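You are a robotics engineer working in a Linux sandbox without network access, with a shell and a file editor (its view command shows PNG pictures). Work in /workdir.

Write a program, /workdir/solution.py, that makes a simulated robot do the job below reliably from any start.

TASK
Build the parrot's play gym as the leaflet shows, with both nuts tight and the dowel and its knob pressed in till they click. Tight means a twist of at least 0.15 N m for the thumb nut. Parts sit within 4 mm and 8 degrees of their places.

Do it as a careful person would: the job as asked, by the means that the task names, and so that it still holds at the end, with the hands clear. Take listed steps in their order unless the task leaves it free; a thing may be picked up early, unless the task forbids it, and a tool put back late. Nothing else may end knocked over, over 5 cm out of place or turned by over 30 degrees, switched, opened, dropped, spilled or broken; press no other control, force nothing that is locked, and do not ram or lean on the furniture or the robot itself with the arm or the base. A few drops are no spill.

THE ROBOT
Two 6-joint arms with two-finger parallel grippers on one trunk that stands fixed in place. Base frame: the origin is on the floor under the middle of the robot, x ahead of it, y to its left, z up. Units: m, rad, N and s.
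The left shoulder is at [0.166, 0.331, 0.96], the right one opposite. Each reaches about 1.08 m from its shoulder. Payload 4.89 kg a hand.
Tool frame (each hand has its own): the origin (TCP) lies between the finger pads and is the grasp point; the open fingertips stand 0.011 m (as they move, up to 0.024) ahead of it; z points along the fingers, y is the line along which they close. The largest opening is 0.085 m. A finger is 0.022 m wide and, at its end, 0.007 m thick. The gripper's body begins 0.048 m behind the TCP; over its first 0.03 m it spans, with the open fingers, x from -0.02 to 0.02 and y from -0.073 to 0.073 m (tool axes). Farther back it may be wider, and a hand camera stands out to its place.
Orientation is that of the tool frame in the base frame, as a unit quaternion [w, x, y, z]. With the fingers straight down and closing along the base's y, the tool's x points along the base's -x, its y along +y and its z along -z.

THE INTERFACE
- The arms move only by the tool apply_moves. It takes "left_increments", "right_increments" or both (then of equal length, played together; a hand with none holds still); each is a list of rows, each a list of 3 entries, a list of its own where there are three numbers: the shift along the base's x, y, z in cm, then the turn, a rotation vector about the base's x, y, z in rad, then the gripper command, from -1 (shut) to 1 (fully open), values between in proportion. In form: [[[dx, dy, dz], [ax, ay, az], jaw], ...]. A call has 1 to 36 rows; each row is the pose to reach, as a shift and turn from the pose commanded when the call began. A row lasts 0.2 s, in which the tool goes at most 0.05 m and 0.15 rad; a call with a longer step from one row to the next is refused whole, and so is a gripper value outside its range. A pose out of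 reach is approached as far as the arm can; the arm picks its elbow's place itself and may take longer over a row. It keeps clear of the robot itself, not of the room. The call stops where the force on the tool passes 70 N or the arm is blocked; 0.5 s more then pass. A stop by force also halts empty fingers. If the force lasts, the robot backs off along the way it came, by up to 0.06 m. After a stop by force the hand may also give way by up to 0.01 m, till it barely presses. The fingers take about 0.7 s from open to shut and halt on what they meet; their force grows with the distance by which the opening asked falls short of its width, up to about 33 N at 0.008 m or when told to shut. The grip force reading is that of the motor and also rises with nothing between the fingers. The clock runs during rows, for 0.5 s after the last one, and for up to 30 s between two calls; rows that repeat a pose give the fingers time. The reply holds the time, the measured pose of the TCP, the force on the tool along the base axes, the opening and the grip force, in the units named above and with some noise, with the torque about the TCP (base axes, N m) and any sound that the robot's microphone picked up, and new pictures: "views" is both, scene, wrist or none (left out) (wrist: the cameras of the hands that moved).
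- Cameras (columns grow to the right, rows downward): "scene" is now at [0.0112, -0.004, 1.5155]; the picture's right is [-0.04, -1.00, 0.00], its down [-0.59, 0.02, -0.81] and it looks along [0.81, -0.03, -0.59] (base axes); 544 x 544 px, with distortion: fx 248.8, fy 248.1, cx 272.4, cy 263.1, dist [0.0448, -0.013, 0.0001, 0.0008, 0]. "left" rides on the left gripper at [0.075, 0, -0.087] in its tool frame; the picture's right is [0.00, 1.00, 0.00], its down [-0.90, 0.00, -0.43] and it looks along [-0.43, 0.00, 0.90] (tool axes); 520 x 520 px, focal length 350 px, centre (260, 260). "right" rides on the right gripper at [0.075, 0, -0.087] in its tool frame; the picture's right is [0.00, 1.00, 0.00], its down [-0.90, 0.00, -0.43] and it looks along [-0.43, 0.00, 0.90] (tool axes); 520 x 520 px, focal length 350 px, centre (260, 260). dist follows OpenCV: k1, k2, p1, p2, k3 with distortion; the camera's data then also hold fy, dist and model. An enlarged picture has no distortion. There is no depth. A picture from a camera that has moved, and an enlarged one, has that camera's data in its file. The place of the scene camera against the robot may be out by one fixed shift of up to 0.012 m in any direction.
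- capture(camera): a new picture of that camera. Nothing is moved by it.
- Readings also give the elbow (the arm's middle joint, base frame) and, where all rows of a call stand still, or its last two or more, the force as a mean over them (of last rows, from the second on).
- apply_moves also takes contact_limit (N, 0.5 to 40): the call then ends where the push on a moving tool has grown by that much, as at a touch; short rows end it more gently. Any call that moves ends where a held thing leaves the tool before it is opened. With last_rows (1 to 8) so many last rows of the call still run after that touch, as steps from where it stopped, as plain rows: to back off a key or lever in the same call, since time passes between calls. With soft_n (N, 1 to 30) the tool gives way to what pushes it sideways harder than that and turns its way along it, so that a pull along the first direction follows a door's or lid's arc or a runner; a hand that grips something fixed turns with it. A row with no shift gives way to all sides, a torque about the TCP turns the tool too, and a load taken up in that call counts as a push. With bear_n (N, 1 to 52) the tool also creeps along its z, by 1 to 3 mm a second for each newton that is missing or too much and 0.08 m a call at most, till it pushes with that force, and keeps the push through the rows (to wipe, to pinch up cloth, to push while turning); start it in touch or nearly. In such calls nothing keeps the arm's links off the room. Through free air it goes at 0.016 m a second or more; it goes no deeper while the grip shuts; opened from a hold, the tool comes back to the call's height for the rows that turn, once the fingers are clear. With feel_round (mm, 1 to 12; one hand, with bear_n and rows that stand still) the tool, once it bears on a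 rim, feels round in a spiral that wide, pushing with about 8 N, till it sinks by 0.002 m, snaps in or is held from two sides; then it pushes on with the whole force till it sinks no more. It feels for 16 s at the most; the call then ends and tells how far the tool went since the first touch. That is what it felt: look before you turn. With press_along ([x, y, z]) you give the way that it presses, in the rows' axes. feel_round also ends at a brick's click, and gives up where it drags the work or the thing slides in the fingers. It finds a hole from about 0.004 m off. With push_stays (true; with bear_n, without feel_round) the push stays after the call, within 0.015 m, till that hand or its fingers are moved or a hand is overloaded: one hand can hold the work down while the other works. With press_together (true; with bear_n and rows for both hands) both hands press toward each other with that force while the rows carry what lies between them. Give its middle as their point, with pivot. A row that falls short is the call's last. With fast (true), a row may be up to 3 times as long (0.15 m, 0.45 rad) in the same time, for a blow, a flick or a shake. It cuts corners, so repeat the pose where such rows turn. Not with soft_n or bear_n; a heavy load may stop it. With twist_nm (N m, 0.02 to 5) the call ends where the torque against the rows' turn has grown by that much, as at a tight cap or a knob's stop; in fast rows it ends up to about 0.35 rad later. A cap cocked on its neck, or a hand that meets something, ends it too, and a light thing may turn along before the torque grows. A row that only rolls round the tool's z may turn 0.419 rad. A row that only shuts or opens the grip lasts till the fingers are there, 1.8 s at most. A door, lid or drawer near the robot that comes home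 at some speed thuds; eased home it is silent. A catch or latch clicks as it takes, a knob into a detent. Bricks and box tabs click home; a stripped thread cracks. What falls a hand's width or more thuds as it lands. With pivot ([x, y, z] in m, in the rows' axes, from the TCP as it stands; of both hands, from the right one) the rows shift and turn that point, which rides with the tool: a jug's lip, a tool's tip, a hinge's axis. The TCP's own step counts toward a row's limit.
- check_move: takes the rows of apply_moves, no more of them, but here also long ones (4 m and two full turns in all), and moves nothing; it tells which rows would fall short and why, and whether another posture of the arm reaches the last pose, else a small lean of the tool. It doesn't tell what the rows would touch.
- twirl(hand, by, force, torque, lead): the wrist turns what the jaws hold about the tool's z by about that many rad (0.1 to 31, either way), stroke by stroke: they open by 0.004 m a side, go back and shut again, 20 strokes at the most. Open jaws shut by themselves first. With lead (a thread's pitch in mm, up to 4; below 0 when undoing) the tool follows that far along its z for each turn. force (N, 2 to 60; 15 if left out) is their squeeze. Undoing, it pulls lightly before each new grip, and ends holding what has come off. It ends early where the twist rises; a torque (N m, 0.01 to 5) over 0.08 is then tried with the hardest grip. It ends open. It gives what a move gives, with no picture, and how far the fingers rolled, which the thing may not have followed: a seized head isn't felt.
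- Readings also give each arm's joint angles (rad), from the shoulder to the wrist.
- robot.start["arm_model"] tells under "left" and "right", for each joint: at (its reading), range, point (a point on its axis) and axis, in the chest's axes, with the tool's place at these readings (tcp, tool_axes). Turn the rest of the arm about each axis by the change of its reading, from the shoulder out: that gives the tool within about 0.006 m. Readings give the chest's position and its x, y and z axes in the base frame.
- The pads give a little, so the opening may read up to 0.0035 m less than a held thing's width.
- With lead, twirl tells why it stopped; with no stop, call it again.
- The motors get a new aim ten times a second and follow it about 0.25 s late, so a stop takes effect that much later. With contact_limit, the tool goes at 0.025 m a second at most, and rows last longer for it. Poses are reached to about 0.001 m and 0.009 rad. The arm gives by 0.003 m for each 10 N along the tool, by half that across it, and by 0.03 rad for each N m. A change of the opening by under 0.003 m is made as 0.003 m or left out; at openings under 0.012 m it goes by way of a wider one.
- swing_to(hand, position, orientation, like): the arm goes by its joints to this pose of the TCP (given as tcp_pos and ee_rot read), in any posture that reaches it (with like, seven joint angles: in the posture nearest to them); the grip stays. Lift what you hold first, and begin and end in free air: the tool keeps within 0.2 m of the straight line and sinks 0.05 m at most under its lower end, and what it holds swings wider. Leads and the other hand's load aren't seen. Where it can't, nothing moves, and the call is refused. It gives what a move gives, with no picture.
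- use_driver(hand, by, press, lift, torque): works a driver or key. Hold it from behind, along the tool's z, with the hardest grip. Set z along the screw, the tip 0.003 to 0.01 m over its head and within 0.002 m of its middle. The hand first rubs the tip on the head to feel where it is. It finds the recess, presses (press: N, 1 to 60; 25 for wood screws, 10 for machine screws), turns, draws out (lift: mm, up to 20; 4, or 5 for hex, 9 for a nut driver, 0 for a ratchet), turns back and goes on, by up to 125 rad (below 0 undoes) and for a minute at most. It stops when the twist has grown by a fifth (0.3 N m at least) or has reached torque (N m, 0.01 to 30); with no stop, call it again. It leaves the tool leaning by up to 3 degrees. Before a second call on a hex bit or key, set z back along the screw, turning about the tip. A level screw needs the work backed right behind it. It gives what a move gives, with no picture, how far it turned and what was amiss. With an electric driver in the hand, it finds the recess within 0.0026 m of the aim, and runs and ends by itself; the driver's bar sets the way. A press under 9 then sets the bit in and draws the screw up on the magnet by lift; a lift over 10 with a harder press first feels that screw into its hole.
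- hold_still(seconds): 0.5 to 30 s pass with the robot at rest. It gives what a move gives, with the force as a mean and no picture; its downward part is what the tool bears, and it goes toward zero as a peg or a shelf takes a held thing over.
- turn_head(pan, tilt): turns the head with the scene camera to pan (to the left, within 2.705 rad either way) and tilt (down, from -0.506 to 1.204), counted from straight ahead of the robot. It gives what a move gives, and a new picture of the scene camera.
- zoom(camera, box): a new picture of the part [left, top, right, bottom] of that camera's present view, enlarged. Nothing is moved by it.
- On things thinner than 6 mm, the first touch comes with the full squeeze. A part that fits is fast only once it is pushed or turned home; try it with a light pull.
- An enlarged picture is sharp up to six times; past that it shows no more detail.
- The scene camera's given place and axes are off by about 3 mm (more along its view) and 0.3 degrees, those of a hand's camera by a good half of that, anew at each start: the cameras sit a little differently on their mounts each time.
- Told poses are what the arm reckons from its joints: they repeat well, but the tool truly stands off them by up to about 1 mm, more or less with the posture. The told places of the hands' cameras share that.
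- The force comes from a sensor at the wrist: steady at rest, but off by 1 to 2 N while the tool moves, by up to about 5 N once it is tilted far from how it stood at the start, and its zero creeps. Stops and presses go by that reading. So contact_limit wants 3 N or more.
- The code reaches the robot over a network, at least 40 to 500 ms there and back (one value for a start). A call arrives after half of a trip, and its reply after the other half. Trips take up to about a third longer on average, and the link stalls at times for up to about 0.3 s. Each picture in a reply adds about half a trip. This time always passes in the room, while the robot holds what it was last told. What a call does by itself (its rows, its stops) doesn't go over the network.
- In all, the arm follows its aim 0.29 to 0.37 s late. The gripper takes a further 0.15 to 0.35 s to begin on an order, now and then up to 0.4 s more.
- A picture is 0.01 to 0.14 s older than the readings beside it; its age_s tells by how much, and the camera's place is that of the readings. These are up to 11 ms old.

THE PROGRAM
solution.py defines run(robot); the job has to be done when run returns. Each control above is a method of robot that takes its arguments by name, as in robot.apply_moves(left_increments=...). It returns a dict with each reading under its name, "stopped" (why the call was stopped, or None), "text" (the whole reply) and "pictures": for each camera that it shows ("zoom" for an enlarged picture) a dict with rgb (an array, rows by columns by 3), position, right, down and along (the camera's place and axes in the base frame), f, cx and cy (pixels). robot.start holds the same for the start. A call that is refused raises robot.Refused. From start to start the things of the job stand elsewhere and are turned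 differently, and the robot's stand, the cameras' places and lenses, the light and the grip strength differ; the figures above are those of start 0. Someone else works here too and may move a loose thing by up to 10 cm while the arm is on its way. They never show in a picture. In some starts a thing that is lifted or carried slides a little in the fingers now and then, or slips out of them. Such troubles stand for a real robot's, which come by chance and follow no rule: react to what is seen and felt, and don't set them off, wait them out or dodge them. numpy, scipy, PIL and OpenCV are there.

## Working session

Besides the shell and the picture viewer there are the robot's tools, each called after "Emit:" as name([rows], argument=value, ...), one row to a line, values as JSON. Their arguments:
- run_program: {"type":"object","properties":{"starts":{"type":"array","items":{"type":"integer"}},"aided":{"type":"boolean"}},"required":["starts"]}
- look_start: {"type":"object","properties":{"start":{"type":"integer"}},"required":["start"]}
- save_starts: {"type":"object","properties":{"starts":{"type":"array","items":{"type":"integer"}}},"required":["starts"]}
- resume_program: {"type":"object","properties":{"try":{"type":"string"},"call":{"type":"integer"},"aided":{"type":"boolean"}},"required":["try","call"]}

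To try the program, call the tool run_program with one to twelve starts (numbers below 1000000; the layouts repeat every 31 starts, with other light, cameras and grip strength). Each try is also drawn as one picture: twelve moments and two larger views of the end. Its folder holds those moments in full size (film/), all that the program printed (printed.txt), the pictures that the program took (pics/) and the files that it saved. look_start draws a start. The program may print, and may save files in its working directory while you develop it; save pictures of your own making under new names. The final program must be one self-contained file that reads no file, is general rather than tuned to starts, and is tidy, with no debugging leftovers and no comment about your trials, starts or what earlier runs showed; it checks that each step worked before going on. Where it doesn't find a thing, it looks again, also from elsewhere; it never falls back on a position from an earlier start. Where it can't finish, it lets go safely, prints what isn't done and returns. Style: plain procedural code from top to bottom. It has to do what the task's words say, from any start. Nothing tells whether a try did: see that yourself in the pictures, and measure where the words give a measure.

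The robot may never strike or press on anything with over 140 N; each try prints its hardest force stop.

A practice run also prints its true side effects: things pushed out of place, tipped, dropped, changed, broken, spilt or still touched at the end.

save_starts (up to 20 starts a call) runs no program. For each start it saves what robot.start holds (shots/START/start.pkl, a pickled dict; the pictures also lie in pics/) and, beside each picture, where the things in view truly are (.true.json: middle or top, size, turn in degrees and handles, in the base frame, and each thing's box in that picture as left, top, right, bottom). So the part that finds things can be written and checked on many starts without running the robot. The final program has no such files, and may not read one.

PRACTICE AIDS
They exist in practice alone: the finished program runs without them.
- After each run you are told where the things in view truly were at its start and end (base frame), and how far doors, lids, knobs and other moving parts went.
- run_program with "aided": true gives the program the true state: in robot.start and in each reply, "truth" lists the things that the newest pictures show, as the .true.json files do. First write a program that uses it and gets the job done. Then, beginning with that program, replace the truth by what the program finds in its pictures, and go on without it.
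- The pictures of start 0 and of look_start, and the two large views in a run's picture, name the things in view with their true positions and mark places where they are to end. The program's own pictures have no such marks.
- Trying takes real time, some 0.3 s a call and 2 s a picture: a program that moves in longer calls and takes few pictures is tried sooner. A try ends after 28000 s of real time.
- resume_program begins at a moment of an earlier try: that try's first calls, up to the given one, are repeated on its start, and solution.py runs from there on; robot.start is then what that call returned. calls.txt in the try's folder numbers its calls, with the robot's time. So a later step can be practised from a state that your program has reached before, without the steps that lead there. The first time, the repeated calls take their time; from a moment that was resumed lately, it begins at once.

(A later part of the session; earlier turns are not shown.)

```bash
cd /workdir; cat src/30_vision.py src/40_motion.py
```

```text
# ---------------------------------------------------------------- fitting shapes to pictures

def project(view, points):
    """Pixels and depths of points."""
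    p = (np.asarray(points, float) - view["T"][:3, 3]) @ view["T"][:3, :3]
    depth = np.maximum(p[..., 2], 1e-3)
    return p[..., :2] / depth[..., None] * view["f"] + view["centre"], depth


def on_level(view, pixels, z):
    """Where the rays through these pixels meet the level z."""
    xy = (np.asarray(pixels, float) - view["centre"]) / view["f"]
    rays = np.concatenate([xy, np.ones_like(xy[..., :1])], -1) @ view["T"][:3, :3].T
    return view["T"][:3, 3] + rays * ((z - view["T"][2, 3]) / np.minimum(rays[..., 2], -1e-3))[..., None]


def in_sight(view, points, others, margin=4):
    """Which points lie in the picture with none of the other solids before them."""
    pixels, _ = project(view, points)
    height, width = view["rgb"].shape[:2]
    seen = ((pixels > margin) & (pixels < [width - margin, height - margin])).all(1)
    eye = view["T"][:3, 3]
    for shape, T, grow in list(others) + view["before"]:
        middle = apply(T, shape["middle"])
        ray = points - eye
        share = np.clip(ray @ (middle - eye) / (ray * ray).sum(1), 0, 1)
        near = seen & (np.linalg.norm(eye + share[:, None] * ray - middle, axis=1) < shape["size"] + grow)
        if near.any():
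            back = inverse(T)
            seen[near] = ~hidden(shape, apply(back, points[near]), apply(back, eye), grow=grow)
    return seen


def outline(shape, T, view, others=()):
    """The shape's edges as the view should show them: points, pixels, normals, and which are its rim."""
    eye = apply(inverse(T), view["T"][:3, 3])
    to_eye = unit(eye - shape["points"])
    front_a, front_b = [(shape[face] * to_eye).sum(1) for face in ("face_a", "face_b")]
    rim = (front_a > 0) != (front_b > 0)
    keep = rim | (~shape["smooth"] & (np.minimum(front_a, front_b) > 0.12) & (shape["radius"] == 0))
    across = unit(np.cross(shape["tangent"], to_eye))
    across *= np.where((across * (shape["face_a"] + shape["face_b"])).sum(1) < 0, -1, 1)[:, None]
    keep &= np.abs((shape["tangent"] * to_eye).sum(1)) < 0.97
    points = (shape["points"] + shape["radius"][:, None] * across)[keep]
    clear = ~hidden(shape, points, eye, shape["owner"][keep], -0.1 * MM)
    points = apply(T, points)
    clear &= in_sight(view, points, others)
    points = points[clear]
    pixels, depth = project(view, points)
    run = unit(project(view, points + 1e-4 * shape["tangent"][keep][clear] @ T[:3, :3].T)[0] - pixels)
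    return dict(points=points, pixels=pixels, normals=run[:, ::-1] * [1, -1], scale=view["f"] / depth,
                rim=(rim & (shape["owner"] >= 0))[keep][clear])


def contrast(change, colour):
    """A change of colour as it counts for an edge: shade counts less than hue."""
    level = np.linalg.norm(colour, axis=-1, keepdims=True) + 1e-3
    shade = (change * colour).sum(-1, keepdims=True) * colour / level ** 2
    return (0.5 * shade + 1.6 * (change - shade)) / (level + 40)


def blurred(view, sigma):
    key = ("blur", max(0.7, round(sigma * 2) / 2))
    if key not in view:
        view[key] = cv2.GaussianBlur(view["rgb"].astype(np.float32), (0, 0), key[1])
    return view[key], key[1]


def edge_offsets(view, edges, reach):
    """For each edge sample: how far along its normal (m) the picture's edge lies, and how sure that is."""
    if not len(edges["points"]):
        return np.zeros(0), np.zeros(0)
    scale = np.median(edges["scale"])
    image, sigma = blurred(view, min(0.2 * reach * scale, 2.5))
    half = max(reach * scale, 2.0)
    steps = np.arange(-int(half * 2) - 3, int(half * 2) + 4) * 0.5
    line = edges["pixels"][:, None] + steps[None, :, None] * edges["normals"][:, None]
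    side = (edges["normals"][:, ::-1] * [1, -1])[:, None] * max(1.0, 0.6 * MM * scale)
    profile = sum(cv2.remap(image, (line + k * side).astype(np.float32), None, cv2.INTER_LINEAR,
                            borderMode=cv2.BORDER_REPLICATE) for k in (-1, 0, 1)) / 3
    colour = profile.mean(1, keepdims=True)
    strength = np.linalg.norm(contrast(profile[:, 4:] - profile[:, :-4], colour), axis=2) * np.hypot(sigma, 1.3)
    left, mid, right = strength[:, :-2], strength[:, 1:-1], strength[:, 2:]
    steps = steps[3:-3]
    worth = np.where((mid >= left) & (mid > right), mid, 0) * np.exp(-0.5 * (steps / half) ** 2)
    rows, best = np.arange(len(worth)), worth.argmax(1)
    a, b, c = left[rows, best], mid[rows, best], right[rows, best]
    offset = steps[best] + 0.25 * (a - c) / np.minimum(a - 2 * b + c, -1e-9)
    sure = np.clip((worth[rows, best] - 0.015) / 0.05, 0, 1)
    return np.where(sure > 0, offset, 0) / edges["scale"], sure


def pixel_rates(view, points, moves, about):
    """How the points' pixels run with each move (a shift and a turn about a point)."""
    start = project(view, points)[0]
    return np.stack([project(view, points + 1e-5 * (move[:3] + np.cross(move[3:], points - about)))[0] - start
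                     for move in moves], -1) / 1e-5


def moved(T, moves, amounts, about):
    total = amounts @ moves
    return shifted(turned(T, total[3:], about), total[:3])


def edge_rates(view, edges, moves, about):
    """How far each edge sample runs along its normal with each move."""
    return np.einsum("ni,nik->nk", edges["normals"] / edges["scale"][:, None],
                     pixel_rates(view, edges["points"], moves, about))


def edge_terms(view, edges, reach):
    """The offsets of the picture's edges within a reach (mm), their weights and their slack."""
    offsets, sure = edge_offsets(view, edges, reach * MM)
    return offsets, sure * np.where(edges["rim"], 1, 0.7), np.maximum(0.35 * reach * MM, 0.7 / edges["scale"])


def robust_step(rates, offsets, sure, slack, trust, amounts):
    """The step that best explains the offsets, strays counting little; and which of them it explains."""
    step = np.zeros(len(trust))
    for _ in range(6):
        weight = sure / (1 + ((offsets - rates @ step) / slack) ** 2) ** 2 / (0.8 * MM) ** 2
        step = np.linalg.solve(rates.T @ (weight[:, None] * rates) + np.diag(trust ** -2.0),
                               rates.T @ (weight * offsets) - amounts / trust ** 2)
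    return step, (sure > 0.2) & (np.abs(offsets - rates @ step) < np.maximum(0.5 * MM, 1.5 * slack))


def refine(shape, T, views, moves, others=(), trust=None, reaches=(2.0, 1.2, 0.7, 0.5)):
    """Slide the shape along the moves till its edges lie on the pictures'.

    trust gives, for each move, how far (m or rad) the first pose is expected to be out.
    Returns the pose, the share of its edges that were found, and how many were looked for."""
    about, amounts, start = apply(T, shape["middle"]), np.zeros(len(moves)), T
    trust = np.full(len(moves), 0.2) if trust is None else np.asarray(trust)
    for reach in reaches:
        outlines = [(view, outline(shape, T, view, others)) for view in views]
        if sum(len(edges["points"]) for _, edges in outlines) < 8:
            return T, 0.0, 0
        terms = [(edge_rates(view, edges, moves, about), *edge_terms(view, edges, reach)) for view, edges in outlines]
        step, hits = robust_step(*map(np.concatenate, zip(*terms)), trust, amounts)
        amounts += step
        T = moved(start, moves, amounts, about)
    return T, hits.mean(), len(hits)


def edge_maps(view, sigma):
    """How strongly each pixel looks like an edge, for eight directions."""
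    key = ("edges", max(1.0, round(sigma * 2) / 2))
    if key not in view:
        image, fine = blurred(view, 0.5 * key[1])
        gx, gy = [contrast(cv2.Sobel(image, -1, k, 1 - k) / 4, image) * np.hypot(fine, 1.3) for k in (1, 0)]
        xx, xy, yy = (gx * gx).sum(2), (gx * gy).sum(2), (gy * gy).sum(2)
        angles = np.arange(8) * np.pi / 8
        power = [np.sqrt(np.abs(np.cos(a) ** 2 * xx + np.sin(2 * a) * xy + np.sin(a) ** 2 * yy)) for a in angles]
        view[key] = np.array([cv2.GaussianBlur(np.clip((power[k] - 1.5 * power[k - 4]) / 0.09, 0, 1)
                                               .astype(np.float32), (0, 0), 0.6 * key[1]) for k in range(8)])
    return view[key]


def search(shape, guesses, view, moves, spans, step, others=(), keep=3):
    """The best poses among the guesses, each tried on a grid of moves (spans and step in m)."""
    levers = [1.0 if np.any(move[:3]) else shape["size"] for move in moves]
    axes = [np.arange(-np.ceil(s / step), np.ceil(s / step) + 1) * step / l for s, l in zip(spans, levers)]
    grid = np.stack(np.meshgrid(*axes, indexing="ij"), -1).reshape(-1, len(moves))
    results = []
    for T in guesses:
        edges = outline(shape, T, view, others)
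        if len(edges["points"]) < 8:
            continue
        few = np.linspace(0, len(edges["points"]) - 1, min(len(edges["points"]), 160)).astype(int)
        about = apply(T, shape["middle"])
        maps = edge_maps(view, step * view["f"] / project(view, about)[1])
        rates = pixel_rates(view, edges["points"][few], moves, about).astype(np.float32)
        spots = (edges["pixels"][few, :, None] + 0.5 + rates @ grid.T.astype(np.float32)).astype(int)
        way = np.round(np.arctan2(*edges["normals"][few].T[::-1]) * 8 / np.pi).astype(int) % 8
        score = maps[way[:, None], spots[:, 1].clip(0, maps.shape[1] - 1),
                     spots[:, 0].clip(0, maps.shape[2] - 1)].sum(0) / (len(few) + 10)
        results.append((score.max(), moved(T, moves, grid[score.argmax()], about)))
    return [T for _, T in sorted(results, key=lambda r: -r[0])[:keep]]


# ---------------------------------------------------------------- the arms

def call(action, **arguments):
    reply = getattr(JOB["robot"], action)(**arguments)
    if "left_tcp_pos" in reply:
        JOB["reading"] = reply
    JOB["clicked"] |= any(sound in str(reply.get("heard")) for sound in ("click", "snap"))
    return reply


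def other(hand):
    return HANDS[hand == "left"]


def reading(hand, what):
    return np.array(JOB["reading"][f"{hand}_{what}"], float)


def tool(hand):
    w, x, y, z = reading(hand, "ee_rot")
    return pose(reading(hand, "tcp_pos"), Rotation.from_quat([x, y, z, w]).as_rotvec())


def pointing(xyz, yaw=0.0, pitch=0.0):
    """A tool pose with the fingers down, tipped forward by pitch and swung left by yaw (degrees)."""
    return pose(xyz) @ spin(Z, yaw) @ spin(Y, 180 - pitch)


PARKED = {"left": pointing((0.42, 0.55, 1.12)), "right": pointing((0.42, -0.55, 1.12))}


def wrist_frame(hand, place, fingers):
    """For tool places and finger directions: the wrist's middle, the arm's plane and its fifth axis."""
    side = 1 if hand == "left" else -1
    wrist = place - 0.242 * fingers
    dx, dy = wrist[..., 0] - 0.06, wrist[..., 1] - 0.42 * side
    angle = np.arctan2(dy, dx) + side * np.arcsin(np.minimum(0.134 / np.hypot(dx, dy), 1))
    across = np.stack([-np.sin(angle), np.cos(angle), 0 * angle], -1)
    return wrist, across, unit(np.cross(fingers, across))


def posture(hand, T):
    """How the arm stands at tool poses T: its stretch, its last joint and where its links lie."""
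    side = 1 if hand == "left" else -1
    fingers, back = T[..., :3, 2], -T[..., :3, 0]
    wrist, across, fifth = wrist_frame(hand, T[..., :3, 3], fingers)
    shoulder, knuckle = np.array([0.06, 0.42 * side, 0.96]), wrist - 0.1 * fifth
    span = knuckle + 0.134 * side * across - shoulder
    stretch = np.linalg.norm(span, axis=-1)
    roll = np.arctan2((np.cross(fifth, back) * fingers).sum(-1), (fifth * back).sum(-1))
    on_span = (stretch ** 2 + 0.425 ** 2 - 0.392 ** 2) / (2 * stretch)
    elbow = (shoulder + unit(span) * on_span[..., None]
             + unit(np.cross(span, across)) * np.sqrt(np.maximum(0.425 ** 2 - on_span ** 2, 0))[..., None])
    forearm = unit(shoulder + span - elbow)
    fit = ((stretch > 0.24) & (np.abs((fingers * across).sum(-1)) < 0.88) & (np.abs(roll) < 2.97)
           & ((forearm * fifth).sum(-1) > -0.75) & ((forearm * fingers).sum(-1) > -0.6))
    return dict(stretch=np.where(fit, stretch, 9.0), roll=roll,
                chain=[wrist + 0.09 * fingers, wrist, knuckle, shoulder + span, elbow])


def in_reach(hand, T):
    return posture(hand, T)["stretch"] < MAX_STRETCH


def rolled(hand, place, fingers, roll):
    """The tool pose with this place, finger direction and angle of the last joint."""
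    fifth = wrist_frame(hand, place, fingers)[2]
    x = -(fifth * np.cos(roll) + np.cross(fingers, fifth) * np.sin(roll))
    return frame(x, np.cross(fingers, x), fingers, place)


def gap_between(A, B):
    """The distance between two poses, in rows."""
    return max(np.linalg.norm(A[:3, 3] - B[:3, 3]) / 0.04, np.linalg.norm(turn_between(A, B)) / 0.13)


def line(A, B, step=0.04):
    """Poses on the straight way from A to B, A left out."""
    shift, turn = B[:3, 3] - A[:3, 3], turn_between(A, B)
    count = int(max(np.linalg.norm(shift) / step, gap_between(A, B))) + 1
    return [shifted(turned(A, turn * k / count, A[:3, 3]), shift * k / count) for k in range(1, count + 1)]


def sweep(hand, A, B):
    """Poses from A to B, A left out, with the last joint turning evenly and so within its range."""
    rolls = [posture(hand, T)["roll"] for T in (A, B)]
    count = int(max(gap_between(A, B), abs(rolls[1] - rolls[0]) / 0.13)) + 1
    while True:
        poses = [rolled(hand, A[:3, 3] * (1 - t) + B[:3, 3] * t, unit(A[:3, 2] * (1 - t) + B[:3, 2] * t),
                        rolls[0] * (1 - t) + rolls[1] * t) for t in np.arange(1, count + 1) / count]
        worst = max(map(gap_between, [A] + poses, poses))
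        if worst < 1.1 or count > 150:
            return poses
        count = int(count * worst) + 1


def held_by(hand):
    return next((name for name, thing in THINGS.items() if thing["hand"] == hand), None)


def check_hold(hand, stopped=None):
    """Bring the held thing's pose up to date; if it has left the fingers, say so."""
    name = held_by(hand)
    if name is None:
        return
    thing = THINGS[name]
    thing["T"] = tool(hand) @ thing["in_hand"]
    if reading(hand, "opening") < 0.45 * thing["width"] or "left the tool" in (stopped or ""):
        thing.update(hand=None, last=thing["T"], T=None, on=None)
        JOB["jaw"][hand] = 0.0
        raise Mishap(f"the {name} has slipped out of the fingers")


def play(hand, poses, **options):
    """Run through tool poses; returns why the arm stopped early, or None."""
    jaw = float(np.clip(2 * JOB["jaw"][hand] / FULL_OPENING - 1, -1, 1))
    if gap_between(JOB["aim"][hand], poses[0]) > 1.1:
        poses = line(JOB["aim"][hand], poses[0]) + poses[1:]
    for first in range(0, len(poses), 35):
        aim, part = JOB["aim"][hand], poses[first:first + 35]
        rows = [[(100 * (T[:3, 3] - aim[:3, 3])).tolist(), turn_between(aim, T).tolist(), jaw] for T in part]
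        reply = call("apply_moves", **{hand + "_increments": rows}, **options)
        JOB["aim"][hand] = tool(hand) if reply["stopped"] else part[-1]
        check_hold(hand, reply["stopped"])
        if reply["stopped"]:
            return reply["stopped"]
    return None


def glide(hand, poses):
    """Run through poses in free air and come to rest at the last."""
    JOB["aim"][hand] = tool(hand)
    stopped = play(hand, poses + poses[-1:])
    if stopped:
        raise Mishap(f"the {hand} arm was stopped: {stopped}")
    JOB["free force"][hand] = reading(hand, "wrist_force")[2]


def go_straight(hand, T, step=0.02):
    glide(hand, line(tool(hand), T, step))


def set_jaw(hand, opening):
    JOB["jaw"][hand] = opening
    play(hand, [JOB["aim"][hand]])


# ---------------------------------------------------------------- clearance and routes

def solids(skip=()):
    """All that stands about, as (shape, pose, margin)."""
    return [(thing["shape"], thing["T"], 0.0) for name, thing in THINGS.items()
            if thing["T"] is not None and thing["hand"] is None and name not in skip]


def settle(name, T):
    """Give a thing its new pose; what stands on it goes along."""
    change = T @ inverse(THINGS[name]["T"])
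    for thing in THINGS.values():
        if thing["on"] == name and thing["T"] is not None:
            thing["T"] = change @ thing["T"]
    THINGS[name]["T"] = T


def near_depth(shape, T, points, limit):
    """How far the nearest of the points lies outside the shape, up to a limit."""
    points = (points - T[:3, 3]) @ T[:3, :3]
    points = points[((points > shape["low"] - limit) & (points < shape["high"] + limit)).all(1)]
    return min(limit, depth_outside(shape, points).min()) if len(points) else limit


def room(shape, T, others, limit):
    """The shape's clearance from the other solids, up to a limit."""
    skin, middle = apply(T, shape["skin"]), apply(T, shape["middle"])
    low, high = skin.min(0) - limit, skin.max(0) + limit
    for solid, U, _ in others:
        if np.linalg.norm(apply(U, solid["middle"]) - middle) < shape["size"] + solid["size"] + limit:
            cloud = apply(U, solid["cloud"])
            if (cloud.max(0) > low).all() and (cloud.min(0) < high).all():
                limit = near_depth(solid, U, skin, limit)
                if limit > 0:
                    limit = near_depth(shape, T, apply(U, solid["skin"]), limit)
                if limit <= 0:
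                    break
    return limit


def link_balls(hand, T):
    chain = posture(hand, T)["chain"]
    return np.vstack([np.linspace(a, b, 8 if b is chain[-1] else 3) for a, b in zip(chain, chain[1:])])


def hand_room(hand, T, opening, others, limit=0.02, load=None):
    """The clearance of the arm, the hand and its load (shape, pose in the hand) at the tool pose T."""
    balls = link_balls(hand, T)
    other_arm = np.vstack([link_balls(other(hand), PARKED[other(hand)]), PARKED[other(hand)][:3, 3]])
    limit = min(limit, balls[:, 2].min() - LINK_RADIUS - JOB["table"],
                balls[:, 1].min() - LINK_RADIUS - JOB["right end"],
                np.linalg.norm(balls[:, None] - other_arm, axis=2).min() - 3 * LINK_RADIUS)
    for shape, U, _ in others:
        if np.linalg.norm(balls - apply(U, shape["middle"]), axis=1).min() < shape["size"] + LINK_RADIUS + limit:
            limit = near_depth(shape, U, balls, limit + LINK_RADIUS) - LINK_RADIUS
    pads, body = hand_shapes(in_mm(opening))
    for shape, U in [(pads, T), (body, T)] + ([(load[0], T @ load[1])] if load else []):
        if limit > 0:
            limit = room(shape, U, others, limit)
    return min(limit, apply(T, body["cloud"])[:, 2].min() - JOB["table"] + 2 * MM)


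def drawn_in(hand, T):
    """The pose T, drawn towards the shoulder as far as its reach asks."""
    towards = unit([0.06 - T[0, 3], (0.42 if hand == "left" else -0.42) - T[1, 3], 0])
    for distance in np.arange(0, 0.3, 0.01):
        if posture(hand, shifted(T, towards * distance))["stretch"] < MAX_STRETCH - 0.01:
            return shifted(T, towards * distance)
    return T


def route(hand, goal):
    """Poses that lead to the goal clear of all that is known, or None."""
    start, others, name = tool(hand), solids(), held_by(hand)
    load = (THINGS[name]["shape"], THINGS[name]["in_hand"]) if name else None
    opening = float(reading(hand, "opening"))

    def spare(T, limit):
        floor = [apply(T @ U, shape["cloud"])[:, 2].min() - JOB["table"]
                 for shape, U in [(hand_shapes(0)[0], np.eye(4))] + ([load] if load else [])]
        return min(hand_room(hand, T, opening, others, limit, load), *floor)

    ends = [(T[:3, 3], spare(T, 0.02) - 1.5 * MM) for T in (start, goal)]
    most = max(MAX_STRETCH + 0.005, posture(hand, start)["stretch"] + 0.002)

    def clear(poses):
        if posture(hand, np.array(poses))["stretch"].max() > most:
            return False
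        dense = [T for A, B in zip([start] + poses, poses) for T in line(A, B, 0.015)]
        for k in np.argsort(np.arange(len(dense)) * 0.618 % 1):
            need = min(0.016, *[own + 0.1 * np.linalg.norm(dense[k][:3, 3] - end) for end, own in ends])
            if spare(dense[k], 0.017) < need:
                return False
        return True

    def raised(T, z):
        return drawn_in(hand, shifted(T, Z * max(0.0, z - T[2, 3])))

    lowest = min(start[2, 3], goal[2, 3])
    plans = [[]] + [[raised(start, z), raised(goal, z)] for z in np.arange(lowest + 0.02, 1.22, 0.03)]
    luck = np.random.default_rng(0)
    for _ in range(80):
        a, b = [raised(shifted(T, luck.uniform([-0.12, -0.08, 0], [0.02, 0.08, 0])), T[2, 3] + luck.uniform(0, 0.25))
                for T in (start, goal)]
        middle = pointing((a[:3, 3] + b[:3, 3]) / 2 + luck.uniform([-0.2, -0.1, 0], [0, 0.1, 0.1]), 0, 20)
        plans.append([a, drawn_in(hand, middle), b] if luck.random() < 0.4 else [a, b])
    joins = [line] * bool(load) + [functools.partial(sweep, hand)]      # on a line, the load stays level
    for plan, join in itertools.product(plans, joins):
        stops = [start] + plan + [goal]
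        poses = [T for A, B in zip(stops, stops[1:]) if gap_between(A, B) > 1e-3 or B is goal for T in join(A, B)]
        if clear(poses):
            return poses
    return None


def travel(hand, goal):
    if goal is not PARKED[hand]:
        park(other(hand))
    poses = route(hand, goal)
    if poses is None:
        raise Mishap(f"the {hand} arm finds no clear way")
    glide(hand, poses)


def park(hand):
    if gap_between(tool(hand), PARKED[hand]) > 0.5:
        travel(hand, PARKED[hand])
```

```bash
cd /workdir; cat src/50_finding.py src/60_survey.py
```

```text
# ---------------------------------------------------------------- taking pictures

TINTS = {"table": (0, 0), "wood": (0.37, -0.17), "red": (1.1, 0.07), "yellow": (0.33, -0.66), "green": (-0.3, -0.35),
         "blue": (-0.16, 0.62), "purple": (0.52, 0.68), "orange": (0.76, -0.45),
         "grey": (0.19, 0.12)}       # log(red / green) and log(blue / green), less those of the table top


def told_pose(picture):
    axes = np.c_[picture["right"], picture["down"], picture["along"]]
    return pose(picture["position"], Rotation.from_matrix(axes).as_rotvec())


def as_view(camera, picture):
    view = dict(camera=camera, rgb=picture["rgb"], f=picture["f"], told=told_pose(picture), before=[],
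                centre=np.array([picture["cx"], picture["cy"]]) - 0.5)
    view["T"] = view["told"] @ JOB["correction"][camera]
    if camera in HANDS:
        view["tool"] = view["told"] @ inverse(JOB["mount"][camera])
        pads, body = hand_shapes(in_mm(reading(camera, "opening")), False)
        view["before"] = [(pads, view["tool"], 1.2 * MM), (body, view["tool"], 1.5 * MM)]
    return view


def lens(camera, T=None):
    """The camera's whole view, without a picture; for a hand's camera, as from the tool pose T."""
    picture = JOB["lens"][camera]
    view = as_view(camera, picture)
    if camera in HANDS:
        T = tool(camera) if T is None else T
        view.update(T=T @ JOB["mount"][camera] @ JOB["correction"][camera],
                    before=[(shape, T, grow) for shape, _, grow in view["before"]])
    return view


def look(camera, points=None, margin=0.012):
    """A picture of these points, enlarged as far as they allow."""
    whole = lens(camera)
    size = whole["rgb"].shape[0]
    if points is None:
        return as_view(camera, call("capture", camera=camera)["pictures"][camera])
    pixels, depth = project(whole, points)
    pad = margin * whole["f"] / np.median(depth)
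    low, high = np.clip(pixels.min(0) - pad, 0, size), np.clip(pixels.max(0) + pad, 0, size)
    width = int(np.clip((high - low).max(), size / 5.5, size - 2))
    left, top = np.clip((low + high - width) / 2, 0, size - width).astype(int).tolist()
    return as_view(camera, call("zoom", camera=camera, box=[left, top, left + width, top + width])["pictures"]["zoom"])


def viewpoint(hand, target, distance, yaw, pitch):
    """The tool pose from which the hand's camera has the target just clear of the fingers."""
    T = pointing((0, 0, 0), yaw, pitch)
    return shifted(T, target - apply(T @ JOB["mount"][hand], distance * unit([0, -0.12, 1])))


def tints(view):
    """The index into TINTS of each pixel, and its brightness against the table's."""
    if "tints" not in view:
        logs = np.log(blurred(view, 0.7)[0] + 4)
        values = np.dstack([logs[..., 0] - logs[..., 1], logs[..., 2] - logs[..., 1], logs.max(2)])
        green = (values[..., 0] < -0.08) & (values[..., 0] > -0.4) & (values[..., 1] < 0.03) & (values[..., 1] > -0.3)
        if green.mean() > 0.12 or view["camera"] not in JOB["table tint"]:
            JOB["table tint"][view["camera"]] = np.median(values[green], 0) if green.any() else [-0.2, -0.13, 4.55]
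        values -= JOB["table tint"][view["camera"]]
        apart = np.stack([np.hypot(values[..., 0] - a, values[..., 1] - b) for a, b in TINTS.values()])
        view["tints"], view["off tint"] = (apart.argmin(0), values[..., 2]), apart.min(0)
    return view["tints"]


def painted(view, colour, within=9.0):
    """Which pixels have this colour."""
    index, light = tints(view)
    mask = index == list(TINTS).index("grey" if colour in ("white", "steel") else colour)
    mask &= view["off tint"] < within
    if colour == "white":
        return mask & (light > 0.3)
    return mask & (light > -0.75) if colour == "steel" else mask


def silhouette(view, shape, T):
    mask = np.zeros(view["rgb"].shape[:2], np.uint8)
    for corners in shape["corners"]:
        pixels, depth = project(view, apply(T, corners))
        if depth.min() > 0.02:
            cv2.fillConvexPoly(mask, cv2.convexHull(np.round(pixels).astype(np.int32)), 1)
    return mask > 0


def colour_share(view, thing, T, others):
    """How much of the thing is in sight at this pose, and how much of that has its colour."""
    points = apply(T, 0.85 * thing["shape"]["skin"] + 0.15 * thing["shape"]["cores"])
    points = points[::1 + len(points) // 300]
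    seen = in_sight(view, points, others)
    if not seen.any():
        return 0.0, 0.0
    u, v = np.round(project(view, points[seen])[0]).astype(int).T
    return seen.mean(), painted(view, thing["colour"])[v, u].mean()


# ---------------------------------------------------------------- finding things

def resting(thing, upright_only=False):
    """The ways in which the thing can lie on a level at the origin, with the turn that repeats each."""
    ways = []
    for T, period in KINDS[thing["kind"]]["rests"][:1 if upright_only else None]:
        cloud = apply(T, thing["shape"]["cloud"])
        ways.append((shifted(T, [*-(cloud.min(0) + cloud.max(0))[:2] / 2, -cloud[:, 2].min()]), period))
    return ways


def level_under(points):
    """The height of the table, or of the board that lies on it, at these places."""
    level = np.full(np.shape(points)[:-1], JOB["table"])
    for board in map(THINGS.get, BOARDS):
        if board["T"] is not None:
            high = shapes()[board["kind"]]["high"]
            over = (np.abs(apply(inverse(board["T"]), points)[..., :2]) < high[:2]).all(-1)
            level = np.where(over, JOB["table"] + high[2], level)
    return level


def likeness(name, T, view, moves=FLAT_MOVES, trust=None):
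    """Fit the thing from this pose; returns the pose and how well the picture bears it out (0 to 1)."""
    thing, others = THINGS[name], solids([name])
    others = [solid for solid in others if solid[0]["size"] > 0.06
              or np.linalg.norm(apply(solid[1], solid[0]["middle"]) - apply(T, thing["shape"]["middle"])) > 0.012]
    T, share, count = refine(thing["shape"], T, [view], moves, others, trust)
    in_view, coloured = colour_share(view, thing, T, others)
    if count < 15 or in_view < 0.2:
        return T, 0.0
    return T, share * min(1.0, coloured / KINDS[thing["kind"]]["tinted"]) * min(1.0, 0.6 + in_view)


def patches(view, name):
    """The largest patches of pixels that have the thing's colour and that nothing else accounts for."""
    thing = THINGS[name]
    mask = painted(view, thing["colour"])
    for other_name, known in THINGS.items():
        alike = known["colour"] == thing["colour"] or known["kind"] in ("leaflet", "cup", "nut")
        if other_name != name and known["T"] is not None and alike:
            covered = cv2.dilate(silhouette(view, known["shape"], known["T"]).astype(np.uint8), np.ones((7, 7))) > 0
            if thing["last"] is not None and other_name in BOARDS:
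                covered &= ~view.get("changed", covered)
            mask = mask & ~covered
    mask = cv2.morphologyEx(mask.astype(np.uint8), cv2.MORPH_OPEN, np.ones((3, 3)))
    _, labels, stats, _ = cv2.connectedComponentsWithStats(cv2.morphologyEx(mask, cv2.MORPH_CLOSE, np.ones((5, 5))))
    return [np.argwhere(labels == label)[:, ::-1] for label in 1 + np.argsort(-stats[1:, 4])[:8]]


def find_in(view, name):
    """Search the whole view for a thing; returns the likeliest pose and its likeness for each patch and way to rest."""
    thing, others, found = THINGS[name], solids([name]), []
    shape = thing["shape"]
    for pixels in patches(view, name):
        level = level_under(on_level(view, pixels.mean(0), JOB["table"] + 0.025))
        for rest, period in resting(thing, thing["last"] is None):
            spots = on_level(view, pixels, level + apply(rest, shape["middle"])[2])
            middle = (spots.min(0) + spots.max(0)) / 2
            scale = view["f"] / project(view, middle)[1]
            if not on_table(middle) or len(pixels) < 0.12 * KINDS[thing["kind"]]["area"] * (scale * MM) ** 2:
                continue
            extent = np.ptp(spots, axis=0)[:2] / 2
            spans = np.minimum(np.abs(extent.max() - shape["size"]) + 0.15 * shape["size"] + 0.008, 0.2) * np.ones(2)
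            step = float(np.clip(shape["size"] / 25, 1.5 * MM, 4 * MM))
            yaws = np.arange(0, period, np.degrees(2 * step / shape["size"])) if period else [0]
            guesses = [pose([*middle[:2], level]) @ spin(Z, yaw) @ rest for yaw in yaws]
            fits = [likeness(name, refine(shape, T, [view], FLAT_MOVES, others, reaches=(2 * step / MM, step / MM))[0], view)
                    for T in search(shape, guesses, view, MOVES[:2], spans, step, others)]
            found += [likeliest(fits)]
    return found


def likeliest(fits):
    """The best of some (pose, likeness) pairs."""
    return max(fits, key=lambda fit: fit[1], default=(None, 0.0))


def on_table(point, margin=0.0):
    return cv2.pointPolygonTest(JOB["table outline"], (float(point[0]), float(point[1])), True) > margin


# ---------------------------------------------------------------- the first look round

def add_thing(name, kind_name, colour, shape=None, **more):
    THINGS[name] = dict(kind=kind_name, colour=colour, shape=shape or shapes()[kind_name], T=None, last=None,
                        hand=None, on="rack" if name in RACK_PLACES else None, done=False, fast=False, doubt=False,
                        sought=False, **more)


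def set_up(robot):
    JOB.clear()
    THINGS.clear()
    start = robot.start
    JOB.update({"robot": robot, "reading": start, "lens": start["pictures"], "table": TABLE_GUESS, "table tint": {},
                "correction": {camera: np.eye(4) for camera in CAMERAS}, "right end": -2.0, "clicked": False,
                "free force": {}})
    JOB["aim"] = {hand: tool(hand) for hand in HANDS}
    JOB["jaw"] = {hand: FULL_OPENING for hand in HANDS}
    JOB["mount"] = {hand: inverse(tool(hand)) @ told_pose(start["pictures"][hand]) for hand in HANDS}
    add_thing("base", "base", "wood")
    for name, kind_name, colour, seat, mates, entry in leaflet_steps():
        add_thing(name, kind_name, colour, seat=pose((seat + BASE_TOP * Z) * MM), mates=mates, entry=entry * MM,
                  stop=STOPS.get(kind_name, 0) * MM)
    add_thing("rack", "rack", "wood", loaded_rack())


def largest_patch(mask):
    """The corners of the convex hull of the mask's largest patch, or None."""
    mask = cv2.morphologyEx(mask.astype(np.uint8), cv2.MORPH_OPEN, np.ones((3, 3)))
    patches = cv2.findContours(mask, cv2.RETR_EXTERNAL, cv2.CHAIN_APPROX_SIMPLE)[0]
    return cv2.convexHull(max(patches, key=cv2.contourArea)) if patches else None


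def find_table():
    """Find the table top's outline and the leaflet; returns a view of all of it."""
    view = look("scene", box((0.5, 1.4), (-0.8, 0.8), [JOB["table"]]))
    top = painted(view, "table", 0.12) & (tints(view)[1] > -0.7)
    hull = largest_patch(cv2.morphologyEx(top.astype(np.uint8), cv2.MORPH_CLOSE, np.ones((5, 5))))
    if hull is None:
        raise Mishap("no table is in sight")
    JOB["table outline"] = on_level(view, hull[:, 0], JOB["table"])[:, :2].astype(np.float32)
    JOB["right end"] = JOB["table outline"][:, 1].min() - 0.15
    find_leaflet(view)
    return view


def find_leaflet(view):
    """Enter the leaflet, and the room behind it where its stand is, as a thing to keep clear of."""
    corners = project(view, np.c_[JOB["table outline"], np.full(len(JOB["table outline"]), JOB["table"])])[0]
    over_table = cv2.fillConvexPoly(np.zeros(view["rgb"].shape[:2], np.uint8), corners.astype(np.int32), 1)
    paper = painted(view, "white") & (cv2.erode(over_table, np.ones((11, 11))) > 0)
    hull = largest_patch(cv2.morphologyEx(paper.astype(np.uint8), cv2.MORPH_CLOSE, np.ones((7, 7))))
    if hull is None or cv2.contourArea(hull) < 300:
        return
    spots = on_level(view, hull[:, 0], JOB["table"])
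    feet = np.array([spots[(spots @ [2, s, 0]).argmin()] for s in (1, -1)])
    across = unit(feet[1] - feet[0])
    back = np.cross(across, Z)
    T = frame(back, across, Z, feet.mean(0))
    half = np.linalg.norm(feet[1] - feet[0]) / MM / 2 + 8
    add_thing("leaflet", "leaflet", "white", make_shape(
        [slab([(-6, 0), (-6, 8), (150, 275), (260, 275), (260, 0)], (-half, half), [0, 2, 1])], spacing=50, mesh=15))
    THINGS["leaflet"]["T"] = T


def table_tiles():
    """Enlarged scene pictures that cover the table between them."""
    low, high = JOB["table outline"].min(0), JOB["table outline"].max(0)
    for y in np.linspace(low[1] + 0.24, high[1] - 0.24, 3):
        yield look("scene", box((low[0], high[0] - 0.15), (y - 0.24, y + 0.24), [JOB["table"]]))


def find_board(name, overview):
    """Find the base or the rack, first roughly and then in an enlarged picture."""
    board = THINGS[name]
    for view in itertools.chain([overview], table_tiles()):
        T = likeliest(find_in(view, name))[0]
        if T is not None:
            close = look("scene", apply(T, box((-0.14, 0.14), (-0.18, 0.18), (0, 0.15 if name == "rack" else 0))))
            T, score = likeliest(find_in(close, name))
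            if score > 0.3:
                board["T"] = T
                return close
    raise Mishap(f"the {name} is not to be seen")


def rack_pose(name):
    return THINGS["rack"]["T"] @ pose(np.array([*RACK_PLACES[name], RACK_TOP]) * MM)


def loaded_rack():
    """The rack and all that stands in it as one shape."""
    return make_shape([corners / MM for corners in shapes()["rack"]["corners"]]
                      + [corners / MM + [*place, RACK_TOP] for name, place in RACK_PLACES.items()
                         if THINGS[name]["on"] == "rack" for corners in THINGS[name]["shape"]["corners"]], spacing=4, mesh=10)


def calibrate(views):
    """Fit the base's pose and the cameras' true seats to pictures of the base from several sides."""
    base, others = THINGS["base"], solids(["base"])
    base_moves = MOVES[[0, 1, 2, 5]]
    seat_trust = {camera: [10 * MM if camera == "scene" else 2 * MM] * 3 + [0.005] * 3 for camera in CAMERAS}
    trust = np.r_[[0.1] * 4, np.ravel([seat_trust[camera] for camera in CAMERAS]), [0.3 * MM] * 3 * len(views)]
    amounts, start = np.zeros(len(trust)), base["T"]
    for reach in (4, 2.5, 1.5, 1, 0.7, 0.5):
        terms = []
        for k, view in enumerate(views):
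            seat, own = 4 + 6 * CAMERAS.index(view["camera"]), 22 + 3 * k
            axes = np.kron(np.eye(2), view["T"][:3, :3].T)
            if reach == 4:
                edges = outline(base["shape"], view["base"], view, others)
            else:
                edges = outline(base["shape"], base["T"], view, others)
            offsets, sure, slack = edge_terms(view, edges, reach)
            rates = np.zeros((len(offsets), len(trust)))
            rates[:, :4] = edge_rates(view, edges, base_moves, start[:3, 3])
            rates[:, seat:seat + 6] = -edge_rates(view, edges, axes, view["T"][:3, 3])
            rates[:, own:own + 3] = -edge_rates(view, edges, MOVES[:3], start[:3, 3])
            if reach == 4:
                offsets = offsets + rates[:, :4] @ [*(view["base"] - start)[:3, 3], turn_between(start, view["base"])[2]]
            terms.append((rates, offsets, sure * (0.02 if view["camera"] == "scene" else 0.2), slack * (10 if reach == 4 else 1)))
        amounts += robust_step(*map(np.concatenate, zip(*terms)), trust, amounts)[0]
        base["T"] = moved(start, base_moves, amounts[:4], start[:3, 3])
        for k, camera in enumerate(CAMERAS):
            JOB["correction"][camera] = pose(amounts[4 + 6 * k:7 + 6 * k], amounts[7 + 6 * k:10 + 6 * k])
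        for k, view in enumerate(views):
            view["T"] = shifted(view["told"] @ JOB["correction"][view["camera"]], amounts[22 + 3 * k:25 + 3 * k])
    JOB["table"] = base["T"][2, 3]


def view_base(hand):
    """Pictures of the base's near part, with the hand turned several ways."""
    side, base, views = 1 if hand == "left" else -1, THINGS["base"], []
    for yaw, pitch, distance in ((-60, 0, 0.26), (30, 10, 0.2), (130, -25, 0.26), (-20, 15, 0.16)):
        target = apply(base["T"], np.array([-40, 60 * side, BASE_TOP]) * MM)
        bearing = np.degrees(np.arctan2(target[1] - 0.42 * side, target[0] - 0.06))
        for farther in (0, 0.04, 0.08, 0.12, 0.18):
            T = drawn_in(hand, viewpoint(hand, target, distance + farther, bearing + yaw * side, pitch))
            if in_reach(hand, T) and hand_room(hand, T, FULL_OPENING, solids(), 0.04) >= 0.04 and route(hand, T):
                travel(hand, T)
                view = look(hand)
                T = search(base["shape"], [base["T"]], view, FLAT_MOVES, [0.024, 0.024, 0.004], 2 * MM, solids(["base"]))
                if T:
                    view["base"], share, _ = refine(base["shape"], T[0], [view], MOVES[[0, 1, 2, 5]], solids(["base"]),
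                                                    reaches=(4, 2.5, 1.5, 1))
                    views += [view] * bool(share > 0.4)
                break
    return views


def learn_cameras(overview):
    """Learn from the base how the cameras truly sit; False if it wasn't made out or was moved meanwhile."""
    base = THINGS["base"]
    base["T"] = THINGS["rack"]["T"] = None
    first = find_board("base", overview)
    first["base"] = base["T"]
    find_board("rack", overview)
    views = [view_base(hand) for hand in HANDS[::-1]]
    park("left")
    T, score = likeness("base", base["T"], look("scene", apply(base["T"], base["shape"]["cloud"])))
    if min(map(len, views)) < 2 or score < SURE or farthest(base["shape"], T, base["T"]) > MM:
        return False
    calibrate([first] + views[0] + views[1])
    return True


def survey():
    """Find the table, the boards and the parts, and learn how the cameras truly sit."""
    for hand in HANDS:
        above = shifted(tool(hand), Z * max(0.0, PARKED[hand][2, 3] - tool(hand)[2, 3]))
        glide(hand, line(tool(hand), above) + sweep(hand, above, PARKED[hand]))
    JOB["lens"] = dict(JOB["lens"], scene=call("turn_head", pan=0.0, tilt=0.72)["pictures"]["scene"])
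    if not any(learn_cameras(find_table()) for _ in range(3)):
        raise Mishap("the hands' cameras do not make out the base")
    rack = THINGS["rack"]
    rack["T"] = None
    find_board("rack", find_table())
    rack["shape"] = shapes()["rack"]
    for name in RACK_PLACES:
        THINGS[name]["T"] = rack_pose(name)
    JOB["tiles"] = list(table_tiles())
    for name in sorted(THINGS, key=lambda name: THINGS[name]["kind"] == "nut"):
        if THINGS[name]["T"] is None:
            T, score = likeliest([fit for view in JOB["tiles"] for fit in find_in(view, name)])
            THINGS[name]["T"] = T if score > FOUND else None
    for name in ORDER:
        if THINGS[name]["T"] is None:
            locate(name, JOB["tiles"])
    nuts = [THINGS["left nut"], THINGS["right nut"]]
    if all(nut["T"] is not None for nut in nuts) and nuts[0]["T"][1, 3] < nuts[1]["T"][1, 3]:
        nuts[0]["T"], nuts[1]["T"] = nuts[1]["T"], nuts[0]["T"]
```

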